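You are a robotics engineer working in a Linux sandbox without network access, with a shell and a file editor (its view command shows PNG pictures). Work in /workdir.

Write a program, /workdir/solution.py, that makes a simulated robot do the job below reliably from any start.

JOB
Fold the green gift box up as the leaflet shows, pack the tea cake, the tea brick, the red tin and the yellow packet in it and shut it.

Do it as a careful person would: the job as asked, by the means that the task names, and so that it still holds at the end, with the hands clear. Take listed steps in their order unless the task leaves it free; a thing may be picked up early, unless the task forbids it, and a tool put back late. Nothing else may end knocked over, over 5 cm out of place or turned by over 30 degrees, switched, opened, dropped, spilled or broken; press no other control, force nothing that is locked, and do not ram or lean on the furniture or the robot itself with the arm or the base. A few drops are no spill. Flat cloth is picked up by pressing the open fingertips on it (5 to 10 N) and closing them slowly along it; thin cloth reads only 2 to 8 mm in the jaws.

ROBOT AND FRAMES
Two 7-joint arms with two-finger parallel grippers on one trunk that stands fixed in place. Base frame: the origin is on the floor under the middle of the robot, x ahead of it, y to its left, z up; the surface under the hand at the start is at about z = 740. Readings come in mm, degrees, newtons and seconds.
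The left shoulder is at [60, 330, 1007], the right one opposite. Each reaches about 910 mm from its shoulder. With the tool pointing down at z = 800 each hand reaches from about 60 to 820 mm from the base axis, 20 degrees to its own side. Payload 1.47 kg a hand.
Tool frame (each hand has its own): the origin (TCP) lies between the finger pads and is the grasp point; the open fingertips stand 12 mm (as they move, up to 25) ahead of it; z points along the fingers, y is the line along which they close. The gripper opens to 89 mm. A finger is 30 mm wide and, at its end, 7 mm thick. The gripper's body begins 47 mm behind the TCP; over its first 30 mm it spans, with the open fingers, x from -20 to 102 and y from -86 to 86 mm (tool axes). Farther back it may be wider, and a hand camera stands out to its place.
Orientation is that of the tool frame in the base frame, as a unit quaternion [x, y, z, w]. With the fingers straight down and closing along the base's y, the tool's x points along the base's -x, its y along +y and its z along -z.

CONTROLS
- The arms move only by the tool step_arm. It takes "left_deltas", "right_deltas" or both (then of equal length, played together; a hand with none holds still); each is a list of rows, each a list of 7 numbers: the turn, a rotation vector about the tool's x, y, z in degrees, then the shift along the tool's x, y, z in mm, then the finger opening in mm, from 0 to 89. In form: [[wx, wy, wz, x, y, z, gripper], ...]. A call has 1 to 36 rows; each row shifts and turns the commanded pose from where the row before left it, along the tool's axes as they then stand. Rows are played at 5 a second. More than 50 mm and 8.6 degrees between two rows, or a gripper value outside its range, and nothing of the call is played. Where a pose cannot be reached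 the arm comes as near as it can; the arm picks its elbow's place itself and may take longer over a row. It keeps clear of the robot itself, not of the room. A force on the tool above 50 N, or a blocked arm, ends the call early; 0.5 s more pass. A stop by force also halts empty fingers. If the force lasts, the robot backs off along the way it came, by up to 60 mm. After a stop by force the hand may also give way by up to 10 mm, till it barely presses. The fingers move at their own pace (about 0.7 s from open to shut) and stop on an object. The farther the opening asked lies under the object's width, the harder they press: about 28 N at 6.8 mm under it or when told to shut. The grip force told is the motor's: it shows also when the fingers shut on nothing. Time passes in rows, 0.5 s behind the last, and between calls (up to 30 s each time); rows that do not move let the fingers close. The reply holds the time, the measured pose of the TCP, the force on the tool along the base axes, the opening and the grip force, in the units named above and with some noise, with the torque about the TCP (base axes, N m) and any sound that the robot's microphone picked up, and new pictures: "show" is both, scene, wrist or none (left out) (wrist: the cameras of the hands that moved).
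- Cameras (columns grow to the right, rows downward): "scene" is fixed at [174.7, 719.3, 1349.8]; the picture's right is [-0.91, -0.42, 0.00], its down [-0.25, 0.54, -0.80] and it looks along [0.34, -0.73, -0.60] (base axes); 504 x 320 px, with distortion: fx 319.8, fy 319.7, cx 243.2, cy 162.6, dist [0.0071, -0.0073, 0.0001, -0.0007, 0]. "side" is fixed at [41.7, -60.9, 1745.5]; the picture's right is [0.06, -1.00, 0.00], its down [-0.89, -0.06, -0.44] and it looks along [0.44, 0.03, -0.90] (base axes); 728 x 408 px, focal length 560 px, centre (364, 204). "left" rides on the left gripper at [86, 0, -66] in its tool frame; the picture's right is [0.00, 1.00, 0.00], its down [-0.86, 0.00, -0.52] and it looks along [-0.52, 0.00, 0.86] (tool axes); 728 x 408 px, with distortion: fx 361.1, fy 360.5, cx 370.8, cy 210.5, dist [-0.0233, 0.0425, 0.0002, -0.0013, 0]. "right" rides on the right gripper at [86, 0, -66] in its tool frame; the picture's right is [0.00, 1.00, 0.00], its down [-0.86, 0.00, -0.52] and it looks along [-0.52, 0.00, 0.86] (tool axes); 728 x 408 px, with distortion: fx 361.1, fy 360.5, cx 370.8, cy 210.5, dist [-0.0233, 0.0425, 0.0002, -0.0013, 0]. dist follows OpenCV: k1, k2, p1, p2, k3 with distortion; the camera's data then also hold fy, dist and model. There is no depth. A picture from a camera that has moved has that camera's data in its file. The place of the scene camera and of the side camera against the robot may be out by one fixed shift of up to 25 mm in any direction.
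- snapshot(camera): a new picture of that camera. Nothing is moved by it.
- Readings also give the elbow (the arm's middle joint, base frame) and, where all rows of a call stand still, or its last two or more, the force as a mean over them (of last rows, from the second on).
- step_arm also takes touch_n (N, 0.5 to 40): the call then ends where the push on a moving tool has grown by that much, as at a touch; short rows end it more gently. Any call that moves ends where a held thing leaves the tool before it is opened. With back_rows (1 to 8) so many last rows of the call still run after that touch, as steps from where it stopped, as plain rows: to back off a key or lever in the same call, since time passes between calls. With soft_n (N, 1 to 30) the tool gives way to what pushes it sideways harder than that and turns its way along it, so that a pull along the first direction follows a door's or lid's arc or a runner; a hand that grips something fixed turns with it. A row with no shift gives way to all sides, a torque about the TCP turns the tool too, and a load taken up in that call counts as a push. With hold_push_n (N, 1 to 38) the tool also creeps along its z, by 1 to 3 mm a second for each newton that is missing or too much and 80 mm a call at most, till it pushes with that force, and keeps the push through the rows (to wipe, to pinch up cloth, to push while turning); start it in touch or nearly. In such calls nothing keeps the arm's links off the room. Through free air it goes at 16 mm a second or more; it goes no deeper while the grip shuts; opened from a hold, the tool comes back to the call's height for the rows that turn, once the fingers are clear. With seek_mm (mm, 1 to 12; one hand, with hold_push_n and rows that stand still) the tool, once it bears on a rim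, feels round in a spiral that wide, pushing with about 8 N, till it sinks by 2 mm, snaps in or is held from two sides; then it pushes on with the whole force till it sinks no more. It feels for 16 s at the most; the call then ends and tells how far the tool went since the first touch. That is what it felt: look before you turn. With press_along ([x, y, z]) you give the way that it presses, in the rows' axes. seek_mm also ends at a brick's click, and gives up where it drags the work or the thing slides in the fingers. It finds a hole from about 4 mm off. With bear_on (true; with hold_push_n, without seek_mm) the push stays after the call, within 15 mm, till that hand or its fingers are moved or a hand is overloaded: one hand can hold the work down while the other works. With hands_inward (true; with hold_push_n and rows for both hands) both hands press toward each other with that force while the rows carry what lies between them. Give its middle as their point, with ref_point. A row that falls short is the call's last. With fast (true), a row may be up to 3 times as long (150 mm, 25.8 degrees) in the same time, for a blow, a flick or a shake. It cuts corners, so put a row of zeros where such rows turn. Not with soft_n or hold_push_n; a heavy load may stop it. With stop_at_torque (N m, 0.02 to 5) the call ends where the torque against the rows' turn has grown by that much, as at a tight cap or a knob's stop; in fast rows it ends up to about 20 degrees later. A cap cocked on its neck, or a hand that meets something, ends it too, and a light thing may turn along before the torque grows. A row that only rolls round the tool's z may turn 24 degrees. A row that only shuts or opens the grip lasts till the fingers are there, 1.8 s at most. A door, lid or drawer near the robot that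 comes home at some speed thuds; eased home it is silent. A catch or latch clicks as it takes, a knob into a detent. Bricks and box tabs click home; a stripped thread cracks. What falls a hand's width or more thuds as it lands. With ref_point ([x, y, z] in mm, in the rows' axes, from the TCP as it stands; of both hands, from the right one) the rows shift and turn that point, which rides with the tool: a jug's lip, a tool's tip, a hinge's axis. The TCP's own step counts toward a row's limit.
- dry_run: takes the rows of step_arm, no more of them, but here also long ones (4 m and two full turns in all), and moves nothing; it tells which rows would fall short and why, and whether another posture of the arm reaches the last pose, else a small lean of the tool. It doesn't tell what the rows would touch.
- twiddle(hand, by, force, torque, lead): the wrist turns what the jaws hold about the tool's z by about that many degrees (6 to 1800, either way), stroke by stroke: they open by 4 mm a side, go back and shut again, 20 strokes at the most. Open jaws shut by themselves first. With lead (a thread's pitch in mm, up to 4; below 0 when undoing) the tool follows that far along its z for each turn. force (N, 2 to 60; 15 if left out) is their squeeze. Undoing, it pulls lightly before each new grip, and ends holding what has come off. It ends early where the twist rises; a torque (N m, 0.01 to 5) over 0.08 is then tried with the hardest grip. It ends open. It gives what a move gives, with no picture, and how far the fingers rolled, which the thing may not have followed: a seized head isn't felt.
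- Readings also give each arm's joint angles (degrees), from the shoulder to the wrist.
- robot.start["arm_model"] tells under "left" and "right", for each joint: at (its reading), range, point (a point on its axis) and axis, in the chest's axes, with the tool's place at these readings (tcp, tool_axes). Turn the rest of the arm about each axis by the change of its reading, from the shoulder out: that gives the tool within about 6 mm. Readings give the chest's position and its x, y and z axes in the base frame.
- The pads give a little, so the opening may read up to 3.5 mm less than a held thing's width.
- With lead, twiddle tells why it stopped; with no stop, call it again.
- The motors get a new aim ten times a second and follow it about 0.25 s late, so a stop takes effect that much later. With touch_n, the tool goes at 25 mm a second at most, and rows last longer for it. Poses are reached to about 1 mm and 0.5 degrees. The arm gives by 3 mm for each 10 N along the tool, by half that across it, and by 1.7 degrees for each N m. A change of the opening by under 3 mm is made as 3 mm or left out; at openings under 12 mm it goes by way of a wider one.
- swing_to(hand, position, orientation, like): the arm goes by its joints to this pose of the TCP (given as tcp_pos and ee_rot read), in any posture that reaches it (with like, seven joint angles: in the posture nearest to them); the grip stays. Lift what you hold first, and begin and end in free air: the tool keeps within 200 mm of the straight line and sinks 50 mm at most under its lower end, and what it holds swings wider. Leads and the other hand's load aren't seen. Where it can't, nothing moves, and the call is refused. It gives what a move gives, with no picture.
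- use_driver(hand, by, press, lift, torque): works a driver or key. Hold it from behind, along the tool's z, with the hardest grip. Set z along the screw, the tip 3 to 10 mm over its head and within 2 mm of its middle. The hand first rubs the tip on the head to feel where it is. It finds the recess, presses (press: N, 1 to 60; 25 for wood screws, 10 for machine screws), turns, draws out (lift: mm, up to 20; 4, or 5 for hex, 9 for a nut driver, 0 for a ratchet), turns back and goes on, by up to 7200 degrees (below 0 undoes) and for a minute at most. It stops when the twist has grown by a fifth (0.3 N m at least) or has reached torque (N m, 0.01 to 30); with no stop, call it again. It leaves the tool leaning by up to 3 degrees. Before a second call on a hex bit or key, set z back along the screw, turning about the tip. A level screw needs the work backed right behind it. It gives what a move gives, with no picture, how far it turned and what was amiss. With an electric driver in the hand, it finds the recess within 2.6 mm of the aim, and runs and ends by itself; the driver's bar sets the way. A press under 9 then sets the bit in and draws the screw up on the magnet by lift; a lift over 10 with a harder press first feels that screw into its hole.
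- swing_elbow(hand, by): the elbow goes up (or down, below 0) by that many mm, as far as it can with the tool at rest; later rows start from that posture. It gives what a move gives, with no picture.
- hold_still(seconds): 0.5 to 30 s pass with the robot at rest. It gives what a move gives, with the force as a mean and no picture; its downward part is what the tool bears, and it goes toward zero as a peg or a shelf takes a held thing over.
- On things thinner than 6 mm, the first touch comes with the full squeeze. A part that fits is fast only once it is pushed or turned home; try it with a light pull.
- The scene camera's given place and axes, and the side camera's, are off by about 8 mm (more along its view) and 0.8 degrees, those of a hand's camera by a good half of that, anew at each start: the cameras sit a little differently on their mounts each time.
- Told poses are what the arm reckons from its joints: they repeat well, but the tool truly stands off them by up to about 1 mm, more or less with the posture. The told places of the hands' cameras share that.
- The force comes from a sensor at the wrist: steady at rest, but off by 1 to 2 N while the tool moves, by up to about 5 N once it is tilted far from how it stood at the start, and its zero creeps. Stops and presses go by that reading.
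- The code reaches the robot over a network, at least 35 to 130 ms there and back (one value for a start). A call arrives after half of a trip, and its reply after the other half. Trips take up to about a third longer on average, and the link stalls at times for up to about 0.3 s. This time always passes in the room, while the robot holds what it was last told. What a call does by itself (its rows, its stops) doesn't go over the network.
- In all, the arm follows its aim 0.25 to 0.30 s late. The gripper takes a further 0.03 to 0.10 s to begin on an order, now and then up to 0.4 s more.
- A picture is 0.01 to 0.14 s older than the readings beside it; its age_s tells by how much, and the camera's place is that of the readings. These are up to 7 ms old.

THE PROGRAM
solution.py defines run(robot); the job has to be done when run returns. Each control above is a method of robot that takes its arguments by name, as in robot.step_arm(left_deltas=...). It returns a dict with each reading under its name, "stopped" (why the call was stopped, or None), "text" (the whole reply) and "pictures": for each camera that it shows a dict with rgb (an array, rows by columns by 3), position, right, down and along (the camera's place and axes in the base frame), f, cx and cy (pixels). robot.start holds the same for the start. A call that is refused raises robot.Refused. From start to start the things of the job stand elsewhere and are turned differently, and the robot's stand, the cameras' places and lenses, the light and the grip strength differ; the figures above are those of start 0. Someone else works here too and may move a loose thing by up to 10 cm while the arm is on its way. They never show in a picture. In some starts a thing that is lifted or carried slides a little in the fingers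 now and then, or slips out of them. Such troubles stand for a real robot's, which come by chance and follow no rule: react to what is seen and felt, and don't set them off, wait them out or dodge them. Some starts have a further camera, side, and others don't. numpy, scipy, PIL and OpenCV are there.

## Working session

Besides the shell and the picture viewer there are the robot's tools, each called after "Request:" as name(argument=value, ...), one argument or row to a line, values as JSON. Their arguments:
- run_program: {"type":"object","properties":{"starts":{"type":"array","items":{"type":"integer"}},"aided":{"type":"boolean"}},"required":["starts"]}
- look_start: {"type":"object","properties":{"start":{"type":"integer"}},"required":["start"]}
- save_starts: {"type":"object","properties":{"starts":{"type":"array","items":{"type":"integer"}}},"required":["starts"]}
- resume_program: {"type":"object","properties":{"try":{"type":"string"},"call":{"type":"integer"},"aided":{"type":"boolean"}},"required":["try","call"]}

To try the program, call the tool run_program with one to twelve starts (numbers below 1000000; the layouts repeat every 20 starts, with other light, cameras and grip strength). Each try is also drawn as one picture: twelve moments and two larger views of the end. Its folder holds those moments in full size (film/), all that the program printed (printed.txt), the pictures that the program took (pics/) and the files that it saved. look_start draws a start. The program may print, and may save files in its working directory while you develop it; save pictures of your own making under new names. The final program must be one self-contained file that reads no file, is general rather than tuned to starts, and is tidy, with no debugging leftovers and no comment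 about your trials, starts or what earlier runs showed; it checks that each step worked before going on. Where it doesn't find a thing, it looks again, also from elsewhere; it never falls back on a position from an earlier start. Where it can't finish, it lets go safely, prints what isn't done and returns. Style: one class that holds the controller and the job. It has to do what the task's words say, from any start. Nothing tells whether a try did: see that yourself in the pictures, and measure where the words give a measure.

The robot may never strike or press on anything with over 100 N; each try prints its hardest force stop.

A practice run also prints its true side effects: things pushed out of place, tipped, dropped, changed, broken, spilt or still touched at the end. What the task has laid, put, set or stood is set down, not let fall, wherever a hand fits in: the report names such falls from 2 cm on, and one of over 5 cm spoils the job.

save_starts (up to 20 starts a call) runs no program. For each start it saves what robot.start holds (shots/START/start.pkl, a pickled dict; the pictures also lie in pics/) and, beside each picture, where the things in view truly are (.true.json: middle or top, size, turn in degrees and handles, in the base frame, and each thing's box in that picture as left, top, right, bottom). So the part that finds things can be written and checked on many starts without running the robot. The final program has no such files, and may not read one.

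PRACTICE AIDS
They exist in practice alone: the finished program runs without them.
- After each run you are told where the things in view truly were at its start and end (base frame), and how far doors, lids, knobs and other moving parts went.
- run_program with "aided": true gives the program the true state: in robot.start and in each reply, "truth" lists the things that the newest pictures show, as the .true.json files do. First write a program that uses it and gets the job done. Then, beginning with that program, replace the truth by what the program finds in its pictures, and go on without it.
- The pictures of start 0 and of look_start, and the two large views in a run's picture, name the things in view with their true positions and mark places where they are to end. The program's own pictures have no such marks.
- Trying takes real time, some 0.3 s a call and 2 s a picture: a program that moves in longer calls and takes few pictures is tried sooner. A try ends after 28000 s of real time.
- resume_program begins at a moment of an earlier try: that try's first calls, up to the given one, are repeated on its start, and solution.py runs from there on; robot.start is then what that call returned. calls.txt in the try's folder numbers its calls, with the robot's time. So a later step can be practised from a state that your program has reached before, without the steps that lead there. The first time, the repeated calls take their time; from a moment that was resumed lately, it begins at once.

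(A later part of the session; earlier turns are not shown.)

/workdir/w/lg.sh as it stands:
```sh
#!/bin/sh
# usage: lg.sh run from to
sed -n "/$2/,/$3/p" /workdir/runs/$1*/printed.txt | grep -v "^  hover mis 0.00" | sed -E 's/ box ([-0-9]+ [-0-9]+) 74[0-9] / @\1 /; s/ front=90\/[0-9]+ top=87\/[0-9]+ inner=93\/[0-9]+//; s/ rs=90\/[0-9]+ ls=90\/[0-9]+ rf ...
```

```bash
cd /workdir; cat src/28_hold.py src/60_job.py src/05_dev.py src/90_dev.py w/full.py; grep -l INJECT runs/072*/printed.txt; grep -H -E "again|Failure|not done|retry|failed" runs/072*/printed.txt | cut -c1-200 | head -40
```

```text
    # ---- holding and sliding the box

    @staticmethod
    def pressing(spot, away, lean, lift=0.0, gap=60):
        """Open fingertips on the card at a spot, or so high over it, with the hand leaning one way."""
        return Pose(spot + (15 * sind(lean) + lift) * Z, aim(-cosd(lean) * Z - sind(lean) * away, away), gap)

    def press(self, hand, down, force):
        """Sets a hovering hand on the card and pushes with a force (box frame), as far as the arm brings it up."""
        self.move(hand, [down._replace(tip=down.tip + 8 * Z)], step=25)
        force = force * min(1, (MOST_GIVE - 3) / np.linalg.norm(self.give(hand, force)))
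        self.move(hand, [down._replace(tip=down.tip + lift) for lift in (3 * Z, self.give(hand, force))], step=4)
        if self.state["stopped"] or self.force(hand)[2] < -0.4 * force[2]:
            self.rep('no press', [hand], []) #D
            raise Failure("the box is not under the hand as it should be")
        lacking = force + self.force(hand)
        if np.linalg.norm(lacking) > 4:
            self.push_more(hand, lacking)
        self.rep('press', [hand], []) #D

    def push_more(self, hand, force):
        """Adds a force to the push of a hand."""
        at = self.pose(hand, aimed=False).tip
        beyond = self.pose(hand).tip - at + self.give(hand, force)
        self.move(hand, [self.pose(hand)._replace(tip=at + beyond * min(1, MOST_GIVE / np.linalg.norm(beyond)))], step=2)

    def hold_down(self, choices, force, gap=60):
        """One hand presses the card to the table while the other goes to its work; gives that hand and its way's label.

        A choice holds a spot to press on, the way that the hand may lean and the other hand's ways.
        """
        (holder, worker), (down, label) = self.best_pair([
            ([(self.pressing(spot, away, lean, 0, gap), [self.pressing(spot, away, lean, lift, gap) for lift in (70, 0)])
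              for lean in (15, 30, 0)], ways) for spot, away, ways in choices], force)
        return self.take_places(holder, worker, down, force), label

    def take_places(self, holder, worker, down, force):
        """Follows two plans: one hand goes to press on the box, then the other, which is given, to its work."""
        self.holder = holder.hand
        self.confirm(self.travel(holder))
        self.press(holder.hand, down, force)
        self.confirm(self.travel(worker, alone=False))
        return worker.hand

    def let_go(self, hand):
        now = self.pose(hand, aimed=False)
        self.move(hand, [now, Pose(now.tip + 70 * Z, now.axes, min(now.gap + 4, 89))], step=25)

    def slid(self, points, slide, share=1.0):
        """Where points of the box come to (base frame) when it is slid by x and y and turned about its middle."""
        middle = self.to_base([0, 68, 0])
        return (self.to_base(points) - middle) @ turn(Z, share * slide[2]).T + middle + share * np.array([*slide[:2], 0])

    def best_slide(self):
        """The least slide that brings every flap within easy reach and clear of the leaflet, with the box on the table."""
        edges = np.array([flap.crease + flap.length * flap.out for flap in (*SIDES, *WINGS, TUCK, INNER)]
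                         + [(x, y, 0) for x in (-125, 125) for y in (-115, 115)])
        body = np.array([(x, y, 0) for x in (-85, 85) for y in (-85, 240)])
        shoulders = np.array([self.chain[hand]["points"][0, :2] for hand in HANDS])

        def cost(slide):
            points = self.slid(edges, slide)
            reach = np.linalg.norm(points[:, None, :2] - shoulders, axis=2).min(axis=1)
            faults = [reach.max() - 665, 300 - reach.min(), 235 - points[:, 0].min(), 55 - self.from_leaflet(points).min(),
                      3 * (abs(wrap(self.yaw + slide[2], 180)) - 28), 2 * (self.table_edge + 15 - self.slid(body, slide)[:, 0].min())]
            return 10 * np.maximum(faults, 0).sum() + np.hypot(*slide[:2]) + 4 * abs(slide[2]) + 120 * any(slide)

        return min(product(range(-210, 100, 15), range(-60, 61, 30), range(-30, 31, 5)), key=cost)

    def slide_box(self, slide):
        """Slides the blank under both hands."""
        toward = turn(Z, -self.yaw) @ -X

        def way(y, lean):
            down = self.pressing(np.array([0, y, CARD]) + 25 * toward, toward, lean)
            return [down._replace(tip=down.tip + 70 * Z)] + [
                Pose(self.to_box(self.slid(down.tip, slide, share)), turn(Z, share * slide[2]) @ down.axes, down.gap) for share in np.linspace(0, 1, 5)]

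        plans, ways = self.best_pair([[[(way(y, lean),) * 2 for lean in (0, 12, 24)] for y in (-20, 205)]])
        for plan, way in zip(plans, ways):
            self.confirm(self.travel(plan, alone=plan is plans[0]))
            self.press(plan.hand, way[1], -12 * Z)
        self.move_both({plan.hand: [pose._replace(tip=pose.tip + self.give(plan.hand, -12 * Z)) for pose in way[2:]]
                        for plan, way in zip(plans, ways)}, step=8, swing=2)
        self.rep('slid', HANDS, []) #D
        for hand in HANDS:
            self.let_go(hand)
        origin = self.slid(np.zeros(3), slide)
        self.expect({"x": origin[0], "y": origin[1], "yaw": self.yaw + slide[2]})

    def leeway(self, spots, slide):
        """How far teas at these spots would be out of the way of the sliding blank, and of the fingers at its flaps."""
        swept = np.vstack([self.slid(self.corners, slide, share) for share in np.linspace(0, 1, 8)])
        fingers = self.slid(np.array([flap.crease + (flap.length + 14) * flap.out + along * np.cross(flap.out, Z)
                                      for flap in (*SIDES, *WINGS, TUCK, INNER) for along in (-25, 0, 25)]), slide)
        return np.minimum(cdist(spots, swept[:, :2]).min(axis=1) - 42, cdist(spots, fingers[:, :2]).min(axis=1) - 52)

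    def in_the_way(self, slide):
        return [tea for tea in TEAS if tea.name in self.teas and not self.set_down.get(tea.name)
                and self.leeway([self.teas[tea.name].spot], slide)[0] < 0]

    def has_room(self):
        slide = self.best_slide()
        return not any(slide) and not self.in_the_way(slide)

    def make_room(self):
        """Sets teas aside that lie in the way, and slides the blank to where it can be folded."""
        slide = self.best_slide()
        log("slide", slide) #D
        for tea in self.in_the_way(slide):
            spots = self.teas[tea.name].spot + np.array(list(product(range(-200, 201, 10), repeat=2)))
            others = [seen.spot for name, seen in self.teas.items() if name != tea.name] + [self.box_middle()]
            spare = np.min([self.leeway(spots, slide) - 34, cdist(spots, others).min(axis=1) - 105, spots[:, 0] - self.table_edge - 70,
                            560 - np.abs(spots[:, 1]), self.from_leaflet(np.c_[spots, np.full(len(spots), self.table)]) - 110], axis=0)
            aside = spots[np.argmin(cdist(spots, [self.teas[tea.name].spot])[:, 0] - 10 * np.minimum(spare, 0))]
            self.carry(tea, self.to_box([*aside, self.table]), self.corners[:, 2].max() + 25, [None])
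        if any(slide):
            self.slide_box(slide)

    # ---- the job

    def folded(self, *creases):
        return all(self.folds[name] >= LEAST_FOLD[name] for name in creases)

    def steps(self):
        """The steps of the job, in the leaflet's order."""
        def fold(goal, action, done, doubtful):
            def with_room():
                self.insist(Step("make room", self.make_room, self.has_room, []))
                action()

            return Step(goal, with_room, done, doubtful)

        def flap(flap):
            return fold(f"raise the {flap.name}", partial(self.raise_flap, flap), partial(self.folded, flap.name),
                        [[name] for name, (parent, _) in PANELS.items() if flap.name in (name, parent)])

        def ears(end, where):
            names = [f"{side} {where} ear" for side in ("right", "left")]
            return fold(f"turn the {where} ears in", partial(self.fold_ears, end), partial(self.folded, *names),
                        [[name] for name in ("right side", "left side", *names)])

        front = fold("lock the front wall", self.fold_front, lambda: self.locked and self.folded("front"),
                     [["front", "top", "inner"], ["right side"], ["left side"]])
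        packing = [Step(f"pack the {tea.name}", partial(self.pack, tea), partial(self.packed, tea), []) for tea in TEAS]
        # What later work may have disturbed comes up once more before the lid hides it.
        return [*map(flap, SIDES), ears(1, "back"), ears(-1, "front"), front, *map(flap, (*WINGS, TUCK)), ears(1, "back"), *packing, *packing,
                Step("lift the lid", self.lift_lid, lambda: self.lid_slope() > 11, [["back", "lid"]]),
                Step("shut the lid", self.shut, lambda: self.lid_slope() > 177.5 and self.folded("back"), [["back", "lid"]])]

    def insist(self, step):
        """Does a step and looks at what came of it, till the pictures show that it is done."""
        failed = []
        for _ in range(6):
            if step.done():
                return
            self.followed, self.failed = [], failed
            log("==", step.goal, "t=%.0f" % self.state["time_s"], "cpu=%.0f" % time.process_time()) #D
            try:
                step.action()
                self.alarms = 0
            except (Failure, self.robot.Refused) as trouble:
                print(f"Trouble while trying to {step.goal}: {trouble}.")
                self.back_off()
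            failed, self.failed = failed + self.followed, []
            self.look(*step.doubtful)
        if not step.done():
            raise Failure(f"could not {step.goal}")

    def back_off(self):
        """Takes both hands off the work, the one that holds it down last."""
        for hand in sorted(HANDS, key=lambda hand: hand == self.holder):
            if self.pose(hand, aimed=False).tip[2] < 150:
                with suppress(Failure):
                    self.let_go(hand)

    def work(self, first=0):
        steps = self.steps()[first:]
        try:
            if not first: #D
                self.survey()
            while steps:
                self.insist(steps[0])
                del steps[0]
            print("The box is folded, packed and shut.")
        except (Failure, self.robot.Refused) as trouble:
            print(f"Giving up: {trouble}. Not done: {'; '.join(dict.fromkeys(step.goal for step in steps))}.")
            self.back_off()
        for hand in HANDS:
            with suppress(Failure):
                self.park(hand)
import pickle, time
ARM={'left': {'at': [39.02, -17.59, -15.07, 122.69, -4.7, 74.37, -154.1], 'range': [[-175.0, 175.0], [-116.0, 118.0], [-175.0, 175.0], [-3.0, 181.0], [-175.0, 175.0], [-95.0, 178.0], [-175.0, 175.0]], 'point': [[60.0, 330.0, 0.0], [60.0, 330.0, 0.0], [-8.8, 385.8, 279.3], [37.3, 365.9, 294.6], [355.6, 218.5, 276.8], [355.6, 218.5, 276.8], [424.0, 185.4, 179.8]], 'axis': [[0.0, 0.0, -1.0], [0.6296, 0.7769, 0.0], [0.2348, -0.1903, -0.9532], [0.4154, 0.9062, -0.0786], [-0.8664, 0.4205, 0.2692], [0.4367, 0.8996, 0.0003], [-0.0003, -0.0002, 1.0]], 'slides': [False, False, False, False, False, False, False], 'tcp': [424.0, 185.4, 30.0], 'tool_axes': [[-1.0, -0.0001, -0.0003], [-0.0001, 1.0, 0.0002], [0.0003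, 0.0002, -1.0]]}, 'right': {'at': [85.84, -22.77, -51.11, 115.88, -17.88, 79.39, -139.61], 'range': [[-175.0, 175.0], [-116.0, 118.0], [-175.0, 175.0], [-3.0, 181.0], [-175.0, 175.0], [-95.0, 178.0], [-175.0, 175.0]], 'point': [[60.0, -330.0, 0.0], [60.0, -330.0, 0.0], [51.8, -443.1, 270.2], [94.7, -415.8, 282.9], [376.8, -206.9, 292.5], [376.8, -206.9, 292.5], [434.8, -157.6, 195.5]], 'axis': [[0.0, 0.0, 1.0], [-0.9974, 0.0726, 0.0], [-0.0281, -0.3861, 0.922], [-0.5741, 0.7614, 0.3013], [0.7486, 0.6371, -0.1838], [-0.6482, 0.7615, -0.0005], [0.0006, -0.0002, -1.0]], 'slides': [False, False, False, False, False, False, False], 'tcp': [434.8, -157.7, 45.7], 'tool_axes': [[-1.0, -0.0004, -0.0006], [-0.0004, 1.0, -0.0002], [0.0006, -0.0002, -1.0]]}}
np.set_printoptions(precision=1,suppress=True,linewidth=200)
def log(*a,**k): print(*a,**k)
DEEP=True; TEAS_LOG=False
SH={'front wall':'front','wall top':'top','inner wall':'inner','back wall':'back','lid':'lid','lid flap':'tuck','right lid wing':'right wing','left lid wing':'left wing',**{n:n for n in ('right front ear','left front ear','right back ear','left back ear','right side','left side')}}
def truth(job,o,setbox=False):
    a={}
    for t in o.get('truth',[]):
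        n=t['name'].replace('green gift box ','')
        if n in SH: a[SH[n]]=t['now']
        elif n=='green gift box':
            a['box']=(*t['centre'],t['yaw'],t['tilt'])
            if setbox: job.expect({'x':t['centre'][0],'y':t['centre'][1],'yaw':t['yaw']})
        elif 'centre' in t: job.__dict__.setdefault('tr',{})[n]=t
    job.__dict__.setdefault('ang',{}).update(a); return a
def see(job,msg='',cams=('side',),setbox=False,quiet=False):
    a={}
    for c in cams: a.update(truth(job,job.robot.snapshot(camera=c if c in job.robot.start.get('pictures',{}) else 'scene'),setbox))
    if not quiet: print('SEE',msg,' '.join(f'{k}={v}' for k,v in sorted(a.items()) if k=='box' or abs(v)>.9))
    return a


    def rep(self, m, hands, names): #D
        snd = [l for l in self.state.get('text', '').split('\n') if 'sound' in l or 'click' in l.lower() or 'heard' in l] #D
        a = truth(self, self.state) #D
        if names and DEEP: a = see(self, quiet=True) #D
        log(' ', m, *[f"{h[0]} {self.pose(h, False).tip} F{self.force(h)} g{self.width(h)}" for h in hands], *[f"{"".join(w[0] for w in n.split()) if " " in n else n}={a[n]:.0f}" for n in names if n in a], *(['box %.0f %.0f %.0f %.0f %.0f' % a['box']] if 'box' in a else []), *snd) #D

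    def compare_truth(self, m, sights, v): #D
        a = self.__dict__.get('ang', {}) #D
        b = a.get('box', (self.origin[0], self.origin[1], 0, self.yaw)) #D
        log(' ', m, 'mis %.3f' % self.misfit(sights, v), 'vs truth %.1f %.1f %.1f' % (v['x'] - b[0], v['y'] - b[1], wrap(v['yaw'] - b[3])), 'vs last %.1f %.1f %.1f' % (v['x'] - self.origin[0], v['y'] - self.origin[1], v['yaw'] - self.yaw), #D
            *[f"{''.join(w[0] for w in n.split()) if ' ' in n else n}={v[n]:.0f}" + (f"/{a[n]:.0f}" if n in a else "") for n in self.folds if m == 'look' and (abs(v[n]) > 1 or abs(a.get(n, 0)) > 2)]) #D

    def compare_tea(self, tea, seen, least): #D
        t = self.__dict__.get('tr', {}).get(tea.name) #D
        if seen.score < least: return #D
        if not t and not TEAS_LOG and tea.name in self.teas and np.linalg.norm(seen.spot - self.teas[tea.name].spot) < 8: return #D
        if t and not TEAS_LOG and np.linalg.norm(seen.spot - t['centre'][:2]) < 6: return #D
        log(' ', tea.name, '%.2f' % seen.score, seen.spot - (t['centre'][:2] if t else 0), round(wrap(seen.heading - (t['yaw'] if t else 0), tea.symmetry)) if tea.symmetry else '') #D

    def dump(self): #D
        d = {k: getattr(self, k) for k in ('table', 'table_edge', 'mounts', 'tints', 'set_down', 'locked')} #D
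        d.update(belief=self.belief(), leaflet=tuple(self.leaflet), teas={k: tuple(v) for k, v in self.teas.items()}) #D
        pickle.dump(d, open('state_%06.1f.pkl' % self.state['time_s'], 'wb')) #D

class Tap:
    def __init__(s,r): s.r=r; s.job=None
    def __getattr__(s,n): return getattr(s.r,n)
    def snapshot(s,camera):
        o=s.r.snapshot(camera=camera); truth(s.job,o); return o
def run(robot):
    global DEEP
    DEEP='truth' in robot.start
    t=Tap(robot); b=t.job=GiftBoxJob(t); truth(b,robot.start); log('wall',time.strftime('%H:%M:%S'))
    b.work()
    log('end t=%.0f cpu=%.0f'%(b.state['time_s'],time.process_time()),time.strftime('%H:%M:%S'))
runs/072_start71/printed.txt
runs/072_start72/printed.txt
runs/072_start73/printed.txt
runs/072_start75/printed.txt
runs/072_start76/printed.txt
runs/072_start78/printed.txt
runs/072_start84/printed.txt
```

```bash
cd /workdir; cat w/inj.py; grep -H -E "Trouble|Giving|INJECT|CUT" runs/072*/printed.txt | sed 's/runs\/072_//; s/printed.txt//' | cut -c1-200
```

```text
class Tap:
    def __init__(s,r): s.r=r; s.job=None
    def __getattr__(s,n): return getattr(s.r,n)
    def snapshot(s,camera):
        o=s.r.snapshot(camera=camera); truth(s.job,o); return o
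def run(robot):
    global DEEP
    DEEP='truth' in robot.start
    t=Tap(robot); b=t.job=GiftBoxJob(t); truth(b,robot.start); log('wall',time.strftime('%H:%M:%S'))
    k=int(abs(robot.start['left_tcp_pos'][0])*10)%3
    if k==0:
        sq=b.squaring_way; n=[0]
        def once():
            n[0]+=1; w=sq()
            if n[0]==1: log('INJECT no squaring'); return [p._replace(tip=p.tip*[0,1,1]+[np.sign(p.tip[0])*max(abs(p.tip[0]),108),0,0]) for p in w]
            return w
        b.squaring_way=once
    b.work()
    log('end t=%.0f cpu=%.0f'%(b.state['time_s'],time.process_time()),time.strftime('%H:%M:%S'))
start65/:Trouble while trying to raise the right wing: the right wing slips off the finger.
start65/:Trouble while trying to raise the right wing: the right wing slips off the finger.
start66/:Trouble while trying to pack the tea brick: the tea brick slipped out.
start66/:Trouble while trying to pack the red tin: the red tin slipped out.
start69/:Trouble while trying to turn the back ears in: the box seems to have moved.
start70/:Trouble while trying to lock the front wall: the inner wall sticks on the floor.
start70/:Trouble while trying to lock the front wall: the inner wall sticks on the floor.
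start70/:Trouble while trying to lock the front wall: the inner wall catches on the ears.
start70/:Trouble while trying to lock the front wall: the front wall is not between the fingers.
start70/:Giving up: could not lock the front wall. Not done: lock the front wall; raise the right wing; raise the left wing; raise the tuck; turn the back ears in; pack the tea cake; pack the tea bric
start71/:INJECT no squaring
start72/:INJECT no squaring
start72/:Trouble while trying to lock the front wall: the inner wall catches on the ears.
start72/:Giving up: the box can't be made out. Not done: lock the front wall; raise the right wing; raise the left wing; raise the tuck; turn the back ears in; pack the tea cake; pack the tea brick; p
start73/:INJECT no squaring
start73/:Trouble while trying to pack the yellow packet: the left arm finds no way to its place.
start73/:Trouble while trying to pack the yellow packet: the left arm finds no way to its place.
start73/:Trouble while trying to pack the yellow packet: the left arm finds no way to its place.
start73/:Trouble while trying to pack the yellow packet: the left arm finds no way to its place.
start73/:Trouble while trying to pack the yellow packet: the left arm finds no way to its place.
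start73/:Trouble while trying to pack the yellow packet: the left arm finds no way to its place.
start73/:Giving up: could not pack the yellow packet. Not done: pack the yellow packet; pack the tea cake; pack the tea brick; pack the red tin; lift the lid; shut the lid.
start75/:INJECT no squaring
start76/:INJECT no squaring
start76/:Trouble while trying to lock the front wall: the inner wall catches on the ears.
start78/:CUT [] stopped in row 3 (left hand): the force on the tool passed its limit at 68 N (the readings are from after the stop); the commanded pose is now the measured one
start78/:Trouble while trying to turn the front ears in: a hand met too much resistance.
start78/:CUT [] stopped in row 3 (left hand): the force on the tool passed its limit at 56 N (the readings are from after the stop); the commanded pose is now the measured one
start78/:Trouble while trying to turn the front ears in: a hand met too much resistance.
start78/:CUT [] stopped in row 3 (left hand): the force on the tool passed its limit at 71 N (the readings are from after the stop); the commanded pose is now the measured one
start78/:Trouble while trying to turn the front ears in: a hand met too much resistance.
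start78/:CUT [] stopped in row 3 (left hand): the force on the tool passed its limit at 66 N (the readings are from after the stop); the commanded pose is now the measured one
start78/:Trouble while trying to turn the front ears in: a hand met too much resistance.
start78/:INJECT no squaring
start78/:Trouble while trying to raise the right wing: the right wing slips off the finger.
start84/:INJECT no squaring
```

```bash
cd /workdir; for s in 70 76; do echo "#### $s"; w/lg.sh 072_start$s "== turn the front ears" "== raise the right wing" | cut -c1-175; done
```

```text
#### 70
== turn the front ears in t=409 cpu=89
pair 27 ('right', 22, 22, 72, 0, 1, 0)
 press r [ 0.7 110.2 9.6] F[ 2.1 1.5 23.3] g61.1 @487 76 175 0
 over l [ 61.3 -53.8 24.3] F[-0.2 -0.4 -0.1] g0.0 rfe=151 @487 76 175 0
 over l [-64.6 -54.6 25.2] F[ 0.4 -0.6 0.4] g0.0 lfe=152 @487 76 175 0
 look mis 0.001 vs truth -0.2 0.7 0.1 vs last 0.1 0.2 -0.0 rs=78/78 ls=76/76 rfe=87/89 lfe=88/89 rbe=92/92 lbe=91/92
== lock the front wall t=488 cpu=102
pair 26 ('right', 22, 23, 50, 0, 1, 0)
 press r [ 1.5 44.6 9.2] F[-0.8 7.9 34.1] g31.3 @487 76 175 0
 hover mis 0.010 vs truth 0.2 -0.8 -0.2 vs last 0.4 -0.5 -0.3
 square l [ -0.5 -168.9 54.2] F[-0.1 -0.5 0. ] g56.1 front=0 top=1 inner=-0 rs=90 ls=88 rfe=89 lfe=89 @487 77 175 0
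 edge l [ -0.3 -152. 2.1] F[ 0.8 -5.1 1. ] g57.4 @487 77 175 0
 preload l [ -0.2 -150.8 2.6] F[ -1.2 -15.2 0.2] g58.9 @487 77 175 0
 first l [ 0.1 -131.1 48.3] F[-2.5 -8.5 6.8] g57.7 inner=47 front=-0 top=13 @487 77 175 0
 laden [-2.2 -8.3 7.1] [ 0. -0.3 0.2]
 pinch l [ -1.8 -92.8 53.4] F[ 0.3 -5. 9.3] g3.1 front=78 top=-1 inner=14 rs=90 ls=88 rfe=89 lfe=89 @487 77 175 0
 behind l [ -0.2 -154.4 56.9] F[ 0.5 -1.8 2.2] g24.8 front=24 top=13 inner=51 rs=90 ls=88 rfe=89 lfe=89 @487 76 175 0
 up l [ -0.5 -71. 52.2] F[ 0.4 -1.4 4.4] g32.9 front=84 top=21 inner=67 rs=90 ls=88 rfe=89 lfe=89 @487 76 175 0
 roll l [ -0.9 -67.4 11.3] F[-0.2 0.7 2.1] g30.7 front=89 top=20 inner=125 rs=90 ls=88 rfe=90 lfe=90 @487 76 175 0
 clamp l [ -0. -75.2 2.7] F[-2.4 6.9 0. ] g15.2 front=91 top=43 inner=128 @487 76 175 0
 clamp l [ 1.2 -79.1 2.6] F[-0.6 2.5 -0.2] g9.3 front=91 top=59 inner=120 @487 77 176 0
 press l [ 1.3 -78.9 48. ] F[-0. -0.6 24.1] g0.0 @487 77 176 0
 press l [ 49.4 -79.3 47.7] F[ 1.5 -0.9 35.1] g0.0 @487 77 176 0
 press l [-47.2 -79.5 48. ] F[ 0.4 0.5 34.3] g0.0 @487 77 176 0
 home 0 l [-48.4 -79.1 66.1] F[ 0. -0.3 0.5] g0.0 front=48 top=30 inner=73 @487 77 176 0
searches 4
 look mis 0.003 vs truth 0.7 0.2 -0.4 vs last -0.1 0.5 0.5 front=45/48 top=39/30 inner=75/73 back=-2/0 lid=3/-0 rs=88/90 ls=90/88 rfe=67/88 lfe=48/88 rbe=92/92 lbe=92/91 rw=1/
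== lock the front wall t=619 cpu=137
pair 19 ('right', 18, 17, 42, 0, 1, 0)
 press r [ 3. 44. 9.1] F[ 0.9 7.8 36. ] g31.6 @486 77 176 0
 square l [ 0.9 -92.9 126.2] F[ 0. -0.4 -0.2] g75.3 front=48 top=30 inner=73 rs=90 ls=88 rfe=88 lfe=88 @486 77 176 0
 pinch l [ 0.4 -92.2 49. ] F[ 0.5 -3.5 3.8] g8.7 front=29 top=34 inner=84 rs=90 ls=88 rfe=88 lfe=88 @486 77 176 0
 behind l [ 0.4 -153.5 56.1] F[-0.1 0.5 0. ] g25.1 front=40 top=30 inner=73 rs=90 ls=88 rfe=88 lfe=88 @486 77 176 0
 up l [ -0.3 -72.6 53.3] F[ 2.1 -4.1 7.8] g32.9 front=49 top=36 inner=87 rs=90 ls=90 rfe=93 lfe=95 @486 77 176 0
 roll l [ -0.6 -66.8 12.6] F[-1.1 0.9 5.1] g33.5 front=62 top=37 inner=85 rs=90 ls=92 rfe=88 lfe=111 @486 77 176 0
 clamp l [ -0.4 -76.1 8.4] F[0. 2.3 6.9] g30.4 front=47 top=35 inner=89 @486 77 176 0
 clamp l [ -0.3 -80.1 7.4] F[ 3.8 -4.9 10.8] g30.1 front=41 top=34 inner=92 @487 78 176 0
 clamp l [ -0.5 -80.3 7.3] F[ 3.6 -4.3 10.1] g30.1 front=41 top=34 inner=92 @487 78 176 0
 clamp l [ -0.6 -80.3 7.3] F[ 3.6 -4.4 10.3] g30.1 front=41 top=34 inner=92 @487 78 176 0
Trouble while trying to lock the front wall: the inner wall sticks on the floor.
 look mis 0.007 vs truth 0.5 0.3 -0.2 vs last 0.8 0.1 0.2 front=32/42 top=103/28 inner=-3/70 back=-2/0 lid=3/-0 rs=88/90 ls=90/88 rfe=69/89 lfe=52/89 rbe=92/92 lbe=92/91 rw=1/
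== lock the front wall t=744 cpu=164
pair 12 ('right', 14, 10, 42, 0, 1, 0)
 press r [ 1.3 44.7 9.2] F[ 1.9 6.1 34.1] g31.3 @487 77 176 0
 hover mis 0.042 vs truth 2.1 2.8 0.4 vs last 1.6 3.5 0.7
 square l [ 0.9 -101.6 115.3] F[-0.3 -0.1 0. ] g74.7 front=42 top=28 inner=70 rs=90 ls=88 rfe=89 lfe=89 @487 78 176 0
 pinch l [ -0.3 -94.1 49.6] F[ 0.4 -5.8 5.1] g12.1 front=29 top=46 inner=67 rs=90 ls=88 rfe=89 lfe=89 @487 78 176 0
 behind l [ 0.7 -154.2 55.1] F[-1. -0.1 -0.3] g24.8 front=44 top=30 inner=40 rs=90 ls=88 rfe=89 lfe=89 @487 78 176 0
 up l [ -0.4 -71.4 50.2] F[-0.1 -1.5 2.2] g31.9 front=85 top=36 inner=54 rs=90 ls=88 rfe=89 lfe=89 @487 78 176 0
 roll l [ -0.6 -68.1 9.8] F[-0.8 -0.9 -0.2] g31.6 front=88 top=47 inner=102 rs=90 ls=88 rfe=90 lfe=90 @487 77 176 0
 clamp l [ 0.1 -77.3 4.4] F[-1.2 2.3 -0.1] g9.3 front=91 top=58 inner=122 @487 76 176 0
 press l [ 1. -78.2 48.1] F[-0. -1. 22.9] g0.0 @487 76 176 0
 press l [ 49.6 -78.7 47.8] F[ 0.2 -0.5 32.4] g0.0 @487 76 176 0
 press l [-46.9 -78.2 47.8] F[-0.6 -0.4 31.4] g0.0 @487 76 176 0
 home 0 l [-47.5 -77.7 65.3] F[-0.6 -0.5 -0.2] g0.0 front=50 top=32 inner=69 @487 76 176 0
searches 4
 look mis 0.003 vs truth 1.1 0.6 -0.2 vs last 0.6 -1.6 0.0 front=45/50 top=51/31 inner=44/65 back=-3/0 lid=3/-0 rs=88/90 ls=90/88 rfe=97/89 lfe=93/89 rbe=92/92 lbe=92/91
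== lock the front wall t=868 cpu=201
pair 2 ('right', 14, 0, 42, 0, 1, 0)
 press r [ 2.8 44.8 9.1] F[-0.2 8. 35. ] g32.5 @487 76 176 0
 square l [ 0.2 -92.6 126.2] F[-0.4 -0.4 -0.2] g75.3 front=50 top=31 inner=65 rs=90 ls=88 rfe=89 lfe=89 @487 76 176 0
 pinch l [ -0.2 -92.1 49.8] F[-0.4 -3. 3.4] g8.1 front=29 top=36 inner=82 rs=90 ls=88 rfe=89 lfe=89 @487 76 176 0
 behind l [ 0. -153.8 56.6] F[0.3 0.1 0.4] g25.7 front=41 top=31 inner=65 rs=90 ls=88 rfe=89 lfe=89 @487 76 176 0
 up l [ -1.4 -72.3 52.9] F[-0.7 -1.8 4.4] g32.9 front=71 top=45 inner=76 rs=90 ls=91 rfe=90 lfe=98 @487 76 176 0
 roll l [ -1. -63.1 15.9] F[ 1.5 5.5 12.1] g33.5 front=86 top=52 inner=96 rs=90 ls=89 rfe=89 lfe=89 @487 76 176 0
 clamp l [ -1.2 -63.5 16.2] F[-0.1 18.4 17.6] g33.5 front=86 top=52 inner=96 @488 76 176 0
 clamp l [ -0.4 -73.6 10.5] F[ 1.2 5.3 10.7] g30.1 front=90 top=55 inner=116 @488 77 176 0
 clamp l [ -0.6 -81. 8.7] F[ 5. -4.1 13.4] g30.1 front=91 top=72 inner=98 @488 89 176 0
 clamp l [ -0.7 -79.4 8.4] F[ 3. -2.6 9.8] g30.4 front=91 top=73 inner=94 @489 93 176 0
Trouble while trying to lock the front wall: the inner wall sticks on the floor.
 look mis 0.002 vs truth 1.4 0.4 -0.4 vs last 0.3 17.8 -0.2 front=49/52 top=70/40 inner=35/66 back=-2/0 lid=3/-0 rs=85/86 ls=90/88 rfe=93/89 lfe=88/88 rbe=90/90 lbe=92/91
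== lock the front wall t=994 cpu=223
pair 8 ('right', 14, 5, 42, 0, 1, 0)
arrived right [1.2 0.8 2.1]
 press r [ 2.3 44.6 9.2] F[ 1.5 6.2 34.4] g31.6 @487 93 176 0
 hover mis 0.017 vs truth 2.2 2.9 0.2 vs last 0.7 2.5 0.6
 square l [ -1.4 -89.3 128.3] F[-0.2 0.1 0. ] g74.7 front=52 top=40 inner=66 rs=90 ls=88 rfe=89 lfe=89 @488 94 176 0
 pinch l [ -1.3 -92.3 49.4] F[ 2.2 -3.5 3.2] g9.3 front=28 top=44 inner=73 rs=90 ls=88 rfe=89 lfe=89 @488 93 176 0
 behind l [ -1.9 -153. 55.7] F[-0.5 -0.1 0. ] g25.1 front=40 top=40 inner=66 rs=90 ls=88 rfe=89 lfe=89 @488 93 176 0
 up l [ -2.3 -73.3 53.5] F[ 2.5 -5.2 7.5] g32.9 front=48 top=48 inner=76 rs=90 ls=90 rfe=90 lfe=91 @488 93 176 0
 jam l [ -5.6 -63.9 41.2] F[1. 0.7 4.5] g30.4 front=60 top=49 inner=73 rs=90 ls=90 rfe=88 lfe=98 @488 93 176 0
Trouble while trying to lock the front wall: the inner wall catches on the ears.
 look mis 0.002 vs truth 1.2 0.2 -0.4 vs last -0.2 -0.2 0.0 front=49/52 top=48/40 inner=63/66 back=-2/0 lid=2/-0 rs=88/90 ls=89/88 rfe=92/88 lfe=88/89 rbe=91/90 lbe=92/91
== lock the front wall t=1081 cpu=249
pair 11 ('right', 14, 9, 42, 0, 1, 0)
 press r [ 2.9 42.9 8.8] F[ 0.9 8.5 36.2] g31.6 @488 93 176 0
 hover mis 0.018 vs truth 2.6 0.7 0.5 vs last 2.4 1.5 0.9
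 square l [ 0.4 -89.1 127.9] F[ 0.2 -0.1 -0.1] g75.3 front=51 top=40 inner=66 rs=90 ls=88 rfe=89 lfe=89 @488 94 176 0
 pinch l [ 0.5 -88.5 48.6] F[0.3 0.2 0.2] g0.0 front=34 top=46 inner=81 rs=90 ls=88 rfe=89 lfe=90 @488 94 176 0
Trouble while trying to lock the front wall: the front wall is not between the fingers.
 look mis 0.005 vs truth 0.9 0.0 -0.4 vs last 0.7 0.8 0.0 front=31/39 top=83/40 inner=20/66 back=-2/0 lid=2/-0 rs=87/90 ls=90/88 rfe=86/89 lfe=86/89 rbe=91/90 lbe=92/91 rw=2/0
Giving up: could not lock the front wall. Not done: lock the front wall; raise the right wing; raise the left wing; raise the tuck; turn the back ears in; pack the tea cake; p
end t=1193 cpu=273 13:42:15
#### 76
== turn the front ears in t=413 cpu=92
pair 27 ('right', 22, 22, 72, 0, 1, 0)
 press r [ 1. 109.2 8.9] F[ 1.2 -0.6 20.9] g62.0 @514 10 -159 0
 over l [ 62.9 -53.3 24.8] F[-0.6 -0.1 -0.1] g0.0 rfe=152 @514 10 -159 0
 over l [-61.9 -54.1 23.5] F[ 0.1 -0.8 0.5] g0.0 lfe=152 @514 10 -159 0
 look mis 0.002 vs truth -0.7 1.7 0.3 vs last -0.4 -0.1 0.0 rs=77/77 ls=79/79 rfe=87/89 lfe=87/88 rbe=92/93 lbe=91/92
== lock the front wall t=493 cpu=104
INJECT no squaring
pair 26 ('right', 22, 22, 50, 0, 1, 0)
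 press r [ 2.1 44.3 8.7] F[ 0.4 8.8 36.2] g30.8 @514 9 -159 0
 hover mis 0.010 vs truth -0.2 0.2 -0.0 vs last 0.5 -0.6 -0.3
 square l [ -0.8 -167.5 53.9] F[-0.3 -0.8 -0.3] g56.4 front=0 top=1 inner=-0 rs=82 ls=85 rfe=89 lfe=88 @513 11 -159 0
 edge l [ -1.3 -151.5 2.5] F[-1.2 -6.3 4.5] g57.6 @513 11 -159 0
 preload l [ -0.7 -150.2 2. ] F[ -4.2 -15.3 2.1] g59.2 @513 11 -159 0
 first l [ -0.2 -131. 47.8] F[ -1.1 -10.7 10.1] g58.4 inner=48 front=-0 top=11 @513 10 -158 0
 laden [-1. -2.9 0.1] [-0.2 0.1 -0.4]
 pinch l [ 0.2 -89.2 46.8] F[ 1.7 -0.6 0. ] g3.6 front=81 top=4 inner=6 rs=82 ls=85 rfe=89 lfe=88 @513 10 -159 0
 behind l [ -0.9 -152.1 55. ] F[-0.2 0.1 -0.2] g24.8 front=37 top=42 inner=15 rs=82 ls=85 rfe=89 lfe=88 @514 10 -159 0
 up l [ -0.8 -69.4 51.1] F[-1.2 -2.4 2.4] g32.0 front=87 top=57 inner=25 rs=83 ls=85 rfe=93 lfe=90 @514 10 -159 0
 jam l [ -0.9 -62.8 34.9] F[-0.7 -1.9 1.6] g37.6 front=90 top=74 inner=36 rs=88 ls=88 rfe=94 lfe=94 @514 10 -159 0
Trouble while trying to lock the front wall: the inner wall catches on the ears.
 look mis 0.006 vs truth 0.3 1.2 0.1 vs last 3.1 -5.5 -0.2 front=47/47 top=26/42 inner=42/21 rs=87/88 ls=88/88 rfe=86/89 lfe=85/88 rbe=92/92 lbe=92/91
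== lock the front wall t=589 cpu=127
pair 5 ('right', 22, 2, 42, 0, 1, 0)
 press r [ 1.9 42.1 8.5] F[ 1.4 10. 34. ] g32.0 @517 5 -159 0
 square l [ -0.8 -91.7 127.3] F[-0.2 -0.2 0.2] g75.2 front=47 top=42 inner=21 rs=90 ls=91 rfe=89 lfe=88 @516 7 -159 0
 pinch l [ -1.6 -92.7 50.8] F[ 1.2 -6.5 7.7] g15.2 front=34 top=87 inner=16 rs=90 ls=91 rfe=89 lfe=88 @516 6 -159 0
 behind l [ -0.8 -153.9 56.3] F[-0.2 -0.3 -0.1] g25.6 front=47 top=46 inner=10 rs=90 ls=91 rfe=89 lfe=88 @516 6 -159 0
 up l [ 0. -70.7 50.6] F[-0.5 -1. 1.7] g32.5 front=90 top=63 inner=14 rs=90 ls=91 rfe=90 lfe=90 @516 6 -159 0
 roll l [ -1. -68.5 12.7] F[-0.5 -1.8 6.4] g31.6 front=90 top=98 inner=48 rs=90 ls=91 rfe=90 lfe=90 @516 6 -159 0
 clamp l [ -1.3 -73.9 9.7] F[-1.2 4.4 6.7] g21.2 front=89 top=87 inner=76 @517 6 -159 0
 clamp l [ -0. -79.7 10.5] F[ 1.8 -6.6 14.3] g9.2 front=90 top=71 inner=109 @516 6 -158 0
 press l [ 0.5 -77.8 48.8] F[ 1.1 0.6 23.8] g0.0 @516 6 -158 0
 home 2 l [ -0.2 -78.7 65.4] F[-0.6 -0.1 -0.4] g0.0 front=89 top=88 inner=91 @516 6 -158 0
 look mis 0.002 vs truth -0.4 1.4 -0.3 vs last -0.7 2.2 0.6 rbe=92/93 lbe=92/91
== raise the right wing t=689 cpu=137
```

```bash
cd /workdir; w/lg.sh 072_start78 "== turn the back ears" "== lock the front" | cut -c1-175 | head -60
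```

```text
== turn the back ears in t=325 cpu=79
== make room t=325 cpu=80
slide (0, 0, -5)
pair 31 ('left', 25, 25, 91, 0, 0, 0)
 hover mis 0.010 vs truth -0.8 1.4 -0.3 vs last -1.4 0.8 -0.1
 press l [ 21.3 -33.6 2.8] F[ 0.4 -1.7 11.1] g61.2 @453 57 -147 0
 press r [ 21. 191.5 3.3] F[ 2.4 0.4 10.8] g60.7 @453 57 -147 0
 slid l [ 16.2 -34.5 2.5] F[ 4.8 -0.3 10.6] g61.2 r [ 28.8 190.2 3.1] F[-3.6 1.4 8.7] g60.7 @453 57 -148 0
 look mis 0.003 vs truth 0.5 0.8 0.3 vs last -5.3 -2.8 4.5 rs=88/89 ls=88/88 rfe=17/-22 lfe=-20/-19 rbe=-23/-22 lbe=-21/-19
 yellow packet 0.64 [ 5. -4.] 0
== make room t=362 cpu=89
slide (0, 0, -5)
pair 30 ('left', 24, 23, 80, 0, 0, 0)
 press l [ 21.4 -33.9 2.7] F[ 0.6 -1.2 11.3] g61.2 @453 57 -148 0
 press r [ 22.3 191.9 2.5] F[ 0.4 -0.3 10. ] g60.7 @453 57 -148 0
 slid l [ 16.4 -33.9 2.4] F[ 5.5 0.9 11.2] g61.6 r [ 30. 190.5 2.5] F[-4.5 1.5 7.3] g60.7 @453 58 -148 0
 look mis 0.003 vs truth 1.1 0.9 -0.2 vs last -5.5 -2.9 4.5 rs=88/89 ls=89/88 rfe=17/-22 lfe=-20/-19 rbe=-23/-22 lbe=-21/-19
 yellow packet 0.63 [ 5. -4.] 0
pair 24 ('left', 21, 23, 30, 0, 0, 0)
 hover mis 0.054 vs truth -5.3 2.7 -1.9 vs last -6.4 1.8 -1.7
 shift 5.1
 press l [ 1.6 -105.6 5.7] F[ 1.3 -0.3 21.5] g62.8 @452 57 -148 0
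 over r [61.9 50.2 20.5] F[-0.4 0.6 0.1] g0.0 rbe=158 @453 58 -148 0
 over r [-62.1 50.5 19.4] F[0.6 0.4 0.6] g0.0 lbe=156 @453 58 -148 0
 look mis 0.003 vs truth 0.5 0.9 0.2 vs last 0.4 1.0 0.4 rs=78/79 ls=78/78 rfe=18/-22 lfe=-20/-19 rbe=92/92 lbe=90/91
 yellow packet 0.63 [ 5. -4.] 0
== turn the front ears in t=480 cpu=110
== make room t=480 cpu=110
slide (0, 0, -5)
pair 31 ('left', 25, 25, 92, 0, 0, 0)
 press l [ 20.9 -33.5 2.9] F[-0.3 -1.2 10.4] g60.5 @453 58 -148 0
 press r [ 21. 191.2 3. ] F[ 2.5 0.4 12.4] g61.2 @453 58 -148 0
 slid l [ 15.3 -34.2 2.9] F[ 4.5 -0.4 8.7] g60.5 r [ 28.4 190.3 3.2] F[-4.6 1.4 9.1] g61.2 @453 59 -149 0
 look mis 0.003 vs truth 0.7 1.5 0.4 vs last -5.0 -2.3 4.2 rs=78/79 ls=78/78 rfe=19/-22 lfe=-20/-19 rbe=92/92 lbe=90/91
 yellow packet 0.61 [ 5. -4.] 0
pair 27 ('right', 23, 24, 72, 0, 1, 0)
 press r [ 0.9 109.2 9.1] F[ 1. -1.2 21.6] g62.3 @453 58 -149 0
 hover mis 0.025 vs truth 1.7 3.0 0.7 vs last 1.0 1.5 0.3
CUT [] stopped in row 3 (left hand): the force on the tool passed its limit at 68 N (the readings are from after the stop)
Trouble while trying to turn the front ears in: a hand met too much resistance.
 look mis 0.002 vs truth 0.4 0.4 0.6 vs last -0.3 -1.1 0.2 rs=73/79 ls=78/78 rfe=19/-20 lfe=-20/-19 rbe=92/92 lbe=90/91
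 yellow packet 0.63 [ 5. -4.] 0
== turn the front ears in t=560 cpu=131
pair 25 ('right', 22, 20, 72, 0, 1, 0)
 press r [ 1. 109.9 9.7] F[ 2.1 0.5 21.9] g62.3 @453 58 -149 0
 hover mis 0.060 vs truth -4.0 6.8 0.1 vs last -4.4 6.4 -0.5
 shift 9.0
CUT [] stopped in row 3 (left hand): the force on the tool passed its limit at 56 N (the readings are from after the stop)
Trouble while trying to turn the front ears in: a hand met too much resistance.
 look mis 0.002 vs truth 0.5 0.2 0.7 vs last 0.2 -0.2 0.1 rs=73/74 ls=78/78 rfe=-1/-20 lfe=-20/-19 rbe=92/92 lbe=90/91
 yellow packet 0.63 [ 5. -4.] 0
== turn the front ears in t=612 cpu=144
pair 24 ('right', 22, 20, 38, 0, 0, 0)
 press r [ 1.1 109.8 5.4] F[ 1.7 -1.1 19.9] g62.3 @453 58 -149 0
 hover mis 0.023 vs truth 2.4 0.3 0.7 vs last 1.9 0.2 1.0
CUT [] stopped in row 3 (left hand): the force on the tool passed its limit at 71 N (the readings are from after the stop)
Trouble while trying to turn the front ears in: a hand met too much resistance.
 look mis 0.002 vs truth 0.0 0.8 0.4 vs last 0.5 -0.4 0.7 rs=73/74 ls=78/78 rfe=2/-19 lfe=-20/-19 rbe=92/92 lbe=90/91
 yellow packet 0.62 [ 5. -4.] 0
== turn the front ears in t=656 cpu=158
```

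```bash
cd /workdir; w/lg.sh 072_start72 "== lock the front" "Giving" | cut -c1-170 | head -24; echo; grep -h -E "^  pinch" runs/07[012]*/printed.txt | sed -E 's/ rs=.*//; s/  +/ /g' | head -50
```

```text
== lock the front wall t=488 cpu=103
INJECT no squaring
pair 26 ('right', 22, 23, 50, 0, 1, 0)
 press r [ 1.7 44.4 8.8] F[ 1.9 9.3 36.2] g31.2 @494 -18 -164 0
 square l [ -0.9 -167.5 54.7] F[-0.2 0.1 0. ] g56.0 front=0 top=1 inner=-0 rs=83 ls=84 rfe=90 lfe=88 @493 -17 -164 0
 edge l [ -0.1 -151.8 2.6] F[-0.1 -5.7 3.3] g57.2 @493 -16 -164 0
 preload l [ -0.1 -150.8 2.4] F[ -2.9 -14. -0.3] g58.9 @493 -16 -163 0
 preload l [ 0. -150.5 2.1] F[ -2.8 -14.4 -0.4] g58.9 @493 -17 -163 0
 preload l [ 0.3 -150.5 2. ] F[ -2.1 -16.1 -0.1] g59.2 @493 -17 -163 0
 first l [ 0.3 -130.4 48.6] F[-1. -9.4 8.7] g58.0 inner=46 front=3 top=11 @493 -17 -163 0
 laden [-0.5 -2.6 0.7] [-0. -0.1 -0.2]
 pinch l [ -2.1 -88.7 56.7] F[ 1. -4.9 15.3] g3.2 front=82 top=-2 inner=10 rs=82 ls=84 rfe=90 lfe=88 @494 -17 -163 0
 behind l [ -1. -153.1 56.3] F[-0.4 -1. 0.8] g25.2 front=24 top=4 inner=57 rs=82 ls=84 rfe=90 lfe=88 @494 -19 -163 0
 up l [ -0.2 -69.8 51.2] F[-0.5 -1.3 2.4] g32.5 front=85 top=9 inner=83 rs=82 ls=84 rfe=90 lfe=89 @494 -19 -163 0
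 jam l [ -0.8 -63.2 26.7] F[ 1. -3.5 3.6] g34.8 front=90 top=18 inner=114 rs=84 ls=84 rfe=90 lfe=90 @495 -19 -164 0
Trouble while trying to lock the front wall: the inner wall catches on the ears.
swing stopped left time_s: 578.9
left_tcp_pos: [483.2, 74.2, 1079.9]
left_ee_rot: [0.003, 0.974, -0.217, -0.064]
left_ft_force: [-0.5, -0.1, 0.1]
left_torque: [-0.08, 0.04, 0.0]
left_gripper_width: 34.8
left_finger_force: 1.8
left_joint angles: [124.1, -47.9, -74.9, 102.5, -24.6, 76.9, -128.8]

 pinch l [ 0.1 -90.8 47.8] F[ 1.4 -1.3 -1. ] g3.5 front=79 top=3 inner=9
 pinch r [ 83. 214.3 19.2] F[ 1.6 1.2 -0.2] g3.1 l [ 1.7 -86.9 46. ] F[ 0.9 -0.8 19.3] g37.4 lid=0 tuck=88 box 494 -18 741 -162 0
 pinch l [ 0.5 -89.9 47.8] F[ 1.8 -2.1 1.5] g3.6 front=80 top=3 inner=8
 pinch l [ 0.4 -89.4 48.9] F[ 1.6 -1.3 3. ] g3.1 front=79 top=3 inner=9
 pinch r [-82.2 213.2 19.5] F[ 1.1 -1.2 0.5] g2.7 l [ 1.3 -85. 46.7] F[ 1. -0.5 19.3] g36.7 lid=-0 tuck=86 box 482 46 741 160 0
 pinch l [ -0.5 -90.1 49.6] F[-0.4 -2.1 3.9] g3.1 front=80 top=2 inner=9
 pinch l [ -0.3 -92.6 51.5] F[ 1.5 -6.1 6.8] g15.7 front=36 top=76 inner=28
 pinch l [ -0.5 -93.2 51.2] F[ 2.8 -6. 7.6] g15.7 front=34 top=78 inner=24
 pinch l [ -0.5 -91.5 50.8] F[ 3.3 -5.6 6.3] g15.0 front=34 top=83 inner=22
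 pinch l [ -0.3 -92.7 51.1] F[ 2.2 -6.3 7.9] g16.4 front=36 top=89 inner=11
 pinch l [ -0.4 -92.2 51.4] F[ 2.3 -5. 5.9] g14.7 front=34 top=88 inner=14
 pinch l [ 1.1 -89.7 47.3] F[ 1.8 -1. -0.2] g3.6 front=79 top=4 inner=9
 pinch r [ 82.7 213.5 20.3] F[-1. -0.3 0. ] g2.7 l [ 0.6 -86.6 47. ] F[ 1.1 -0.9 16.4] g36.4 lid=-0 tuck=87 box 497 9 741 -161 0
 pinch l [ -1.1 -89.4 48. ] F[-0.3 -0.8 -0.3] g3.2 front=81 top=3 inner=7
 pinch r [-82.5 213.2 19. ] F[ 1. -1.3 -0.1] g2.8 l [ 0.7 -86.4 46.9] F[ 1. -1. 14.4] g36.4 lid=0 tuck=85 box 455 172 741 167 0
 pinch l [ 0.2 -89.1 47.5] F[-0.5 -0.4 -0.4] g3.2 front=82 top=3 inner=6
 pinch l [ -0.2 -92.5 49.2] F[ 0.2 -6.8 8.2] g15.5 front=33 top=98 inner=6
 pinch l [ -0.5 -92.4 50.4] F[ 0.7 -7.3 7.9] g14.8 front=33 top=96 inner=6
 pinch l [ -0.7 -92.1 50. ] F[-0.3 -6.5 7.2] g13.5 front=31 top=97 inner=9
 pinch l [ 0.2 -93.5 49.4] F[ 0.3 -7.3 7.2] g13.5 front=30 top=99 inner=6
 pinch l [ -0.5 -93.8 52.3] F[ 2.3 -7.6 8.7] g15.2 front=36 top=90 inner=6
 pinch r [ 0.1 -89.6 47.9] F[-0.1 -0.5 0.4] g3.7 front=81 top=3 inner=7
 pinch l [ 82.8 213.1 19.3] F[-1. -2.2 0.8] g3.0 r [ -1.5 -86.7 46.2] F[-0.2 -0.7 18. ] g37.4 lid=-0 tuck=85 box 416 40 741 -18 0
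 pinch l [ 0.3 -89.2 47. ] F[ 3.9 -1.5 0.2] g3.3 front=81 top=5 inner=5
 pinch r [-82.8 213.3 20. ] F[ 2. -0.8 0. ] g2.7 l [ 1.2 -85.8 47.3] F[ 1.2 0.2 16.1] g36.9 lid=0 tuck=86 box 440 85 741 175 0
 pinch l [ -0.6 -90.6 49.6] F[ 0.2 -1.9 4. ] g3.2 front=80 top=1 inner=9
 pinch r [ 82.9 212.8 19.3] F[ 1.5 1.3 -0.1] g3.2 l [ 1.7 -86.1 45.9] F[ 1.6 -0.8 18.7] g36.5 lid=0 tuck=85 box 534 65 741 171 0
 pinch l [ -0.6 -89.6 49.4] F[ 1.5 -1.6 0.4] g3.7 front=76 top=4 inner=11
 pinch r [-83. 212.8 19.6] F[ 1.5 -1.9 0. ] g3.0 l [ 1.6 -85.1 46.8] F[ 0.2 1.1 20.1] g36.6 lid=-0 tuck=86 box 450 24 742 177 0
 pinch l [ -0.9 -90.2 52.3] F[ 0.2 -3.5 4.1] g2.7 front=75 top=0 inner=15
 pinch r [ 83.1 212.9 19.7] F[-0.5 -1.4 0.1] g2.7 l [ 1.9 -86.3 46.6] F[ 0.7 1.4 15.7] g37.1 back=-0 lid=-0 tuck=85 box 517 -3 742 -158 0
 pinch l [ 0.3 -90.5 48.7] F[ 4. -0.9 -0.3] g3.1 front=80 top=3 inner=9
 pinch r [ 83.4 212.9 20.2] F[ 0.2 -1.3 2.5] g2.8 l [ 1.6 -87.1 45.9] F[ 1.1 -0.9 20.1] g36.7 lid=0 tuck=83 box 502 102 741 -172 0
 pinch l [ -0.2 -90.3 48.5] F[ 1.5 -2.4 0.7] g3.7 front=82 top=0 inner=10
 pinch r [ 82.4 213.9 19.7] F[ 0.2 -0.5 -0.2] g2.8 l [ 0.8 -84.8 46.8] F[ 0.2 -1.2 18.3] g36.9 lid=0 tuck=85 box 400 32 741 -160 0
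 pinch l [ -0.5 -90. 48.6] F[ 2.4 -0.8 0.3] g3.1 front=81 top=2 inner=7
 pinch r [-83.5 213.2 19.3] F[ 0. -1.3 0.2] g2.8 l [ 2.2 -85. 46.7] F[ 0.6 0.2 20.1] g37.2 lid=0 tuck=83 box 490 138 741 175 0
 pinch l [ -1.8 -92.8 53.4] F[ 0.3 -5. 9.3] g3.1 front=78 top=-1 inner=14
 pinch l [ 0.4 -92.2 49. ] F[ 0.5 -3.5 3.8] g8.7 front=29 top=34 inner=84
 pinch l [ -0.3 -94.1 49.6] F[ 0.4 -5.8 5.1] g12.1 front=29 top=46 inner=67
 pinch l [ -0.2 -92.1 49.8] F[-0.4 -3. 3.4] g8.1 front=29 top=36 inner=82
 pinch l [ -1.3 -92.3 49.4] F[ 2.2 -3.5 3.2] g9.3 front=28 top=44 inner=73
 pinch l [ 0.5 -88.5 48.6] F[0.3 0.2 0.2] g0.0 front=34 top=46 inner=81
 pinch l [ -0.1 -90.2 47.3] F[-0.6 -0.1 0.1] g3.1 front=80 top=5 inner=6
 pinch r [ 82.9 214.1 20.5] F[0.8 2.3 0. ] g2.9 l [ 0.9 -85.4 47.4] F[ 2. -0.8 17. ] g36.7 lid=0 tuck=84 box 521 21 741 -176 0
 pinch l [ -2.1 -88.7 56.7] F[ 1. -4.9 15.3] g3.2 front=82 top=-2 inner=10
 pinch l [ 1.2 -90. 48.6] F[ 1.7 -1. 0.2] g3.2 front=80 top=4 inner=7
 pinch l [ 1.7 -90.2 47.8] F[ 0.4 -1.3 0. ] g3.6 front=79 top=2 inner=10
 pinch r [ 83.9 213.5 19.3] F[ 1. -0.4 0.3] g3.2 l [ 1.7 -86.5 45.6] F[ 1.6 0.1 20.2] g37.2 lid=-0 tuck=84 box 542 58 741 -179 0
 pinch l [ 0.2 -89.2 46.8] F[ 1.7 -0.6 0. ] g3.6 front=81 top=4 inner=6
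```

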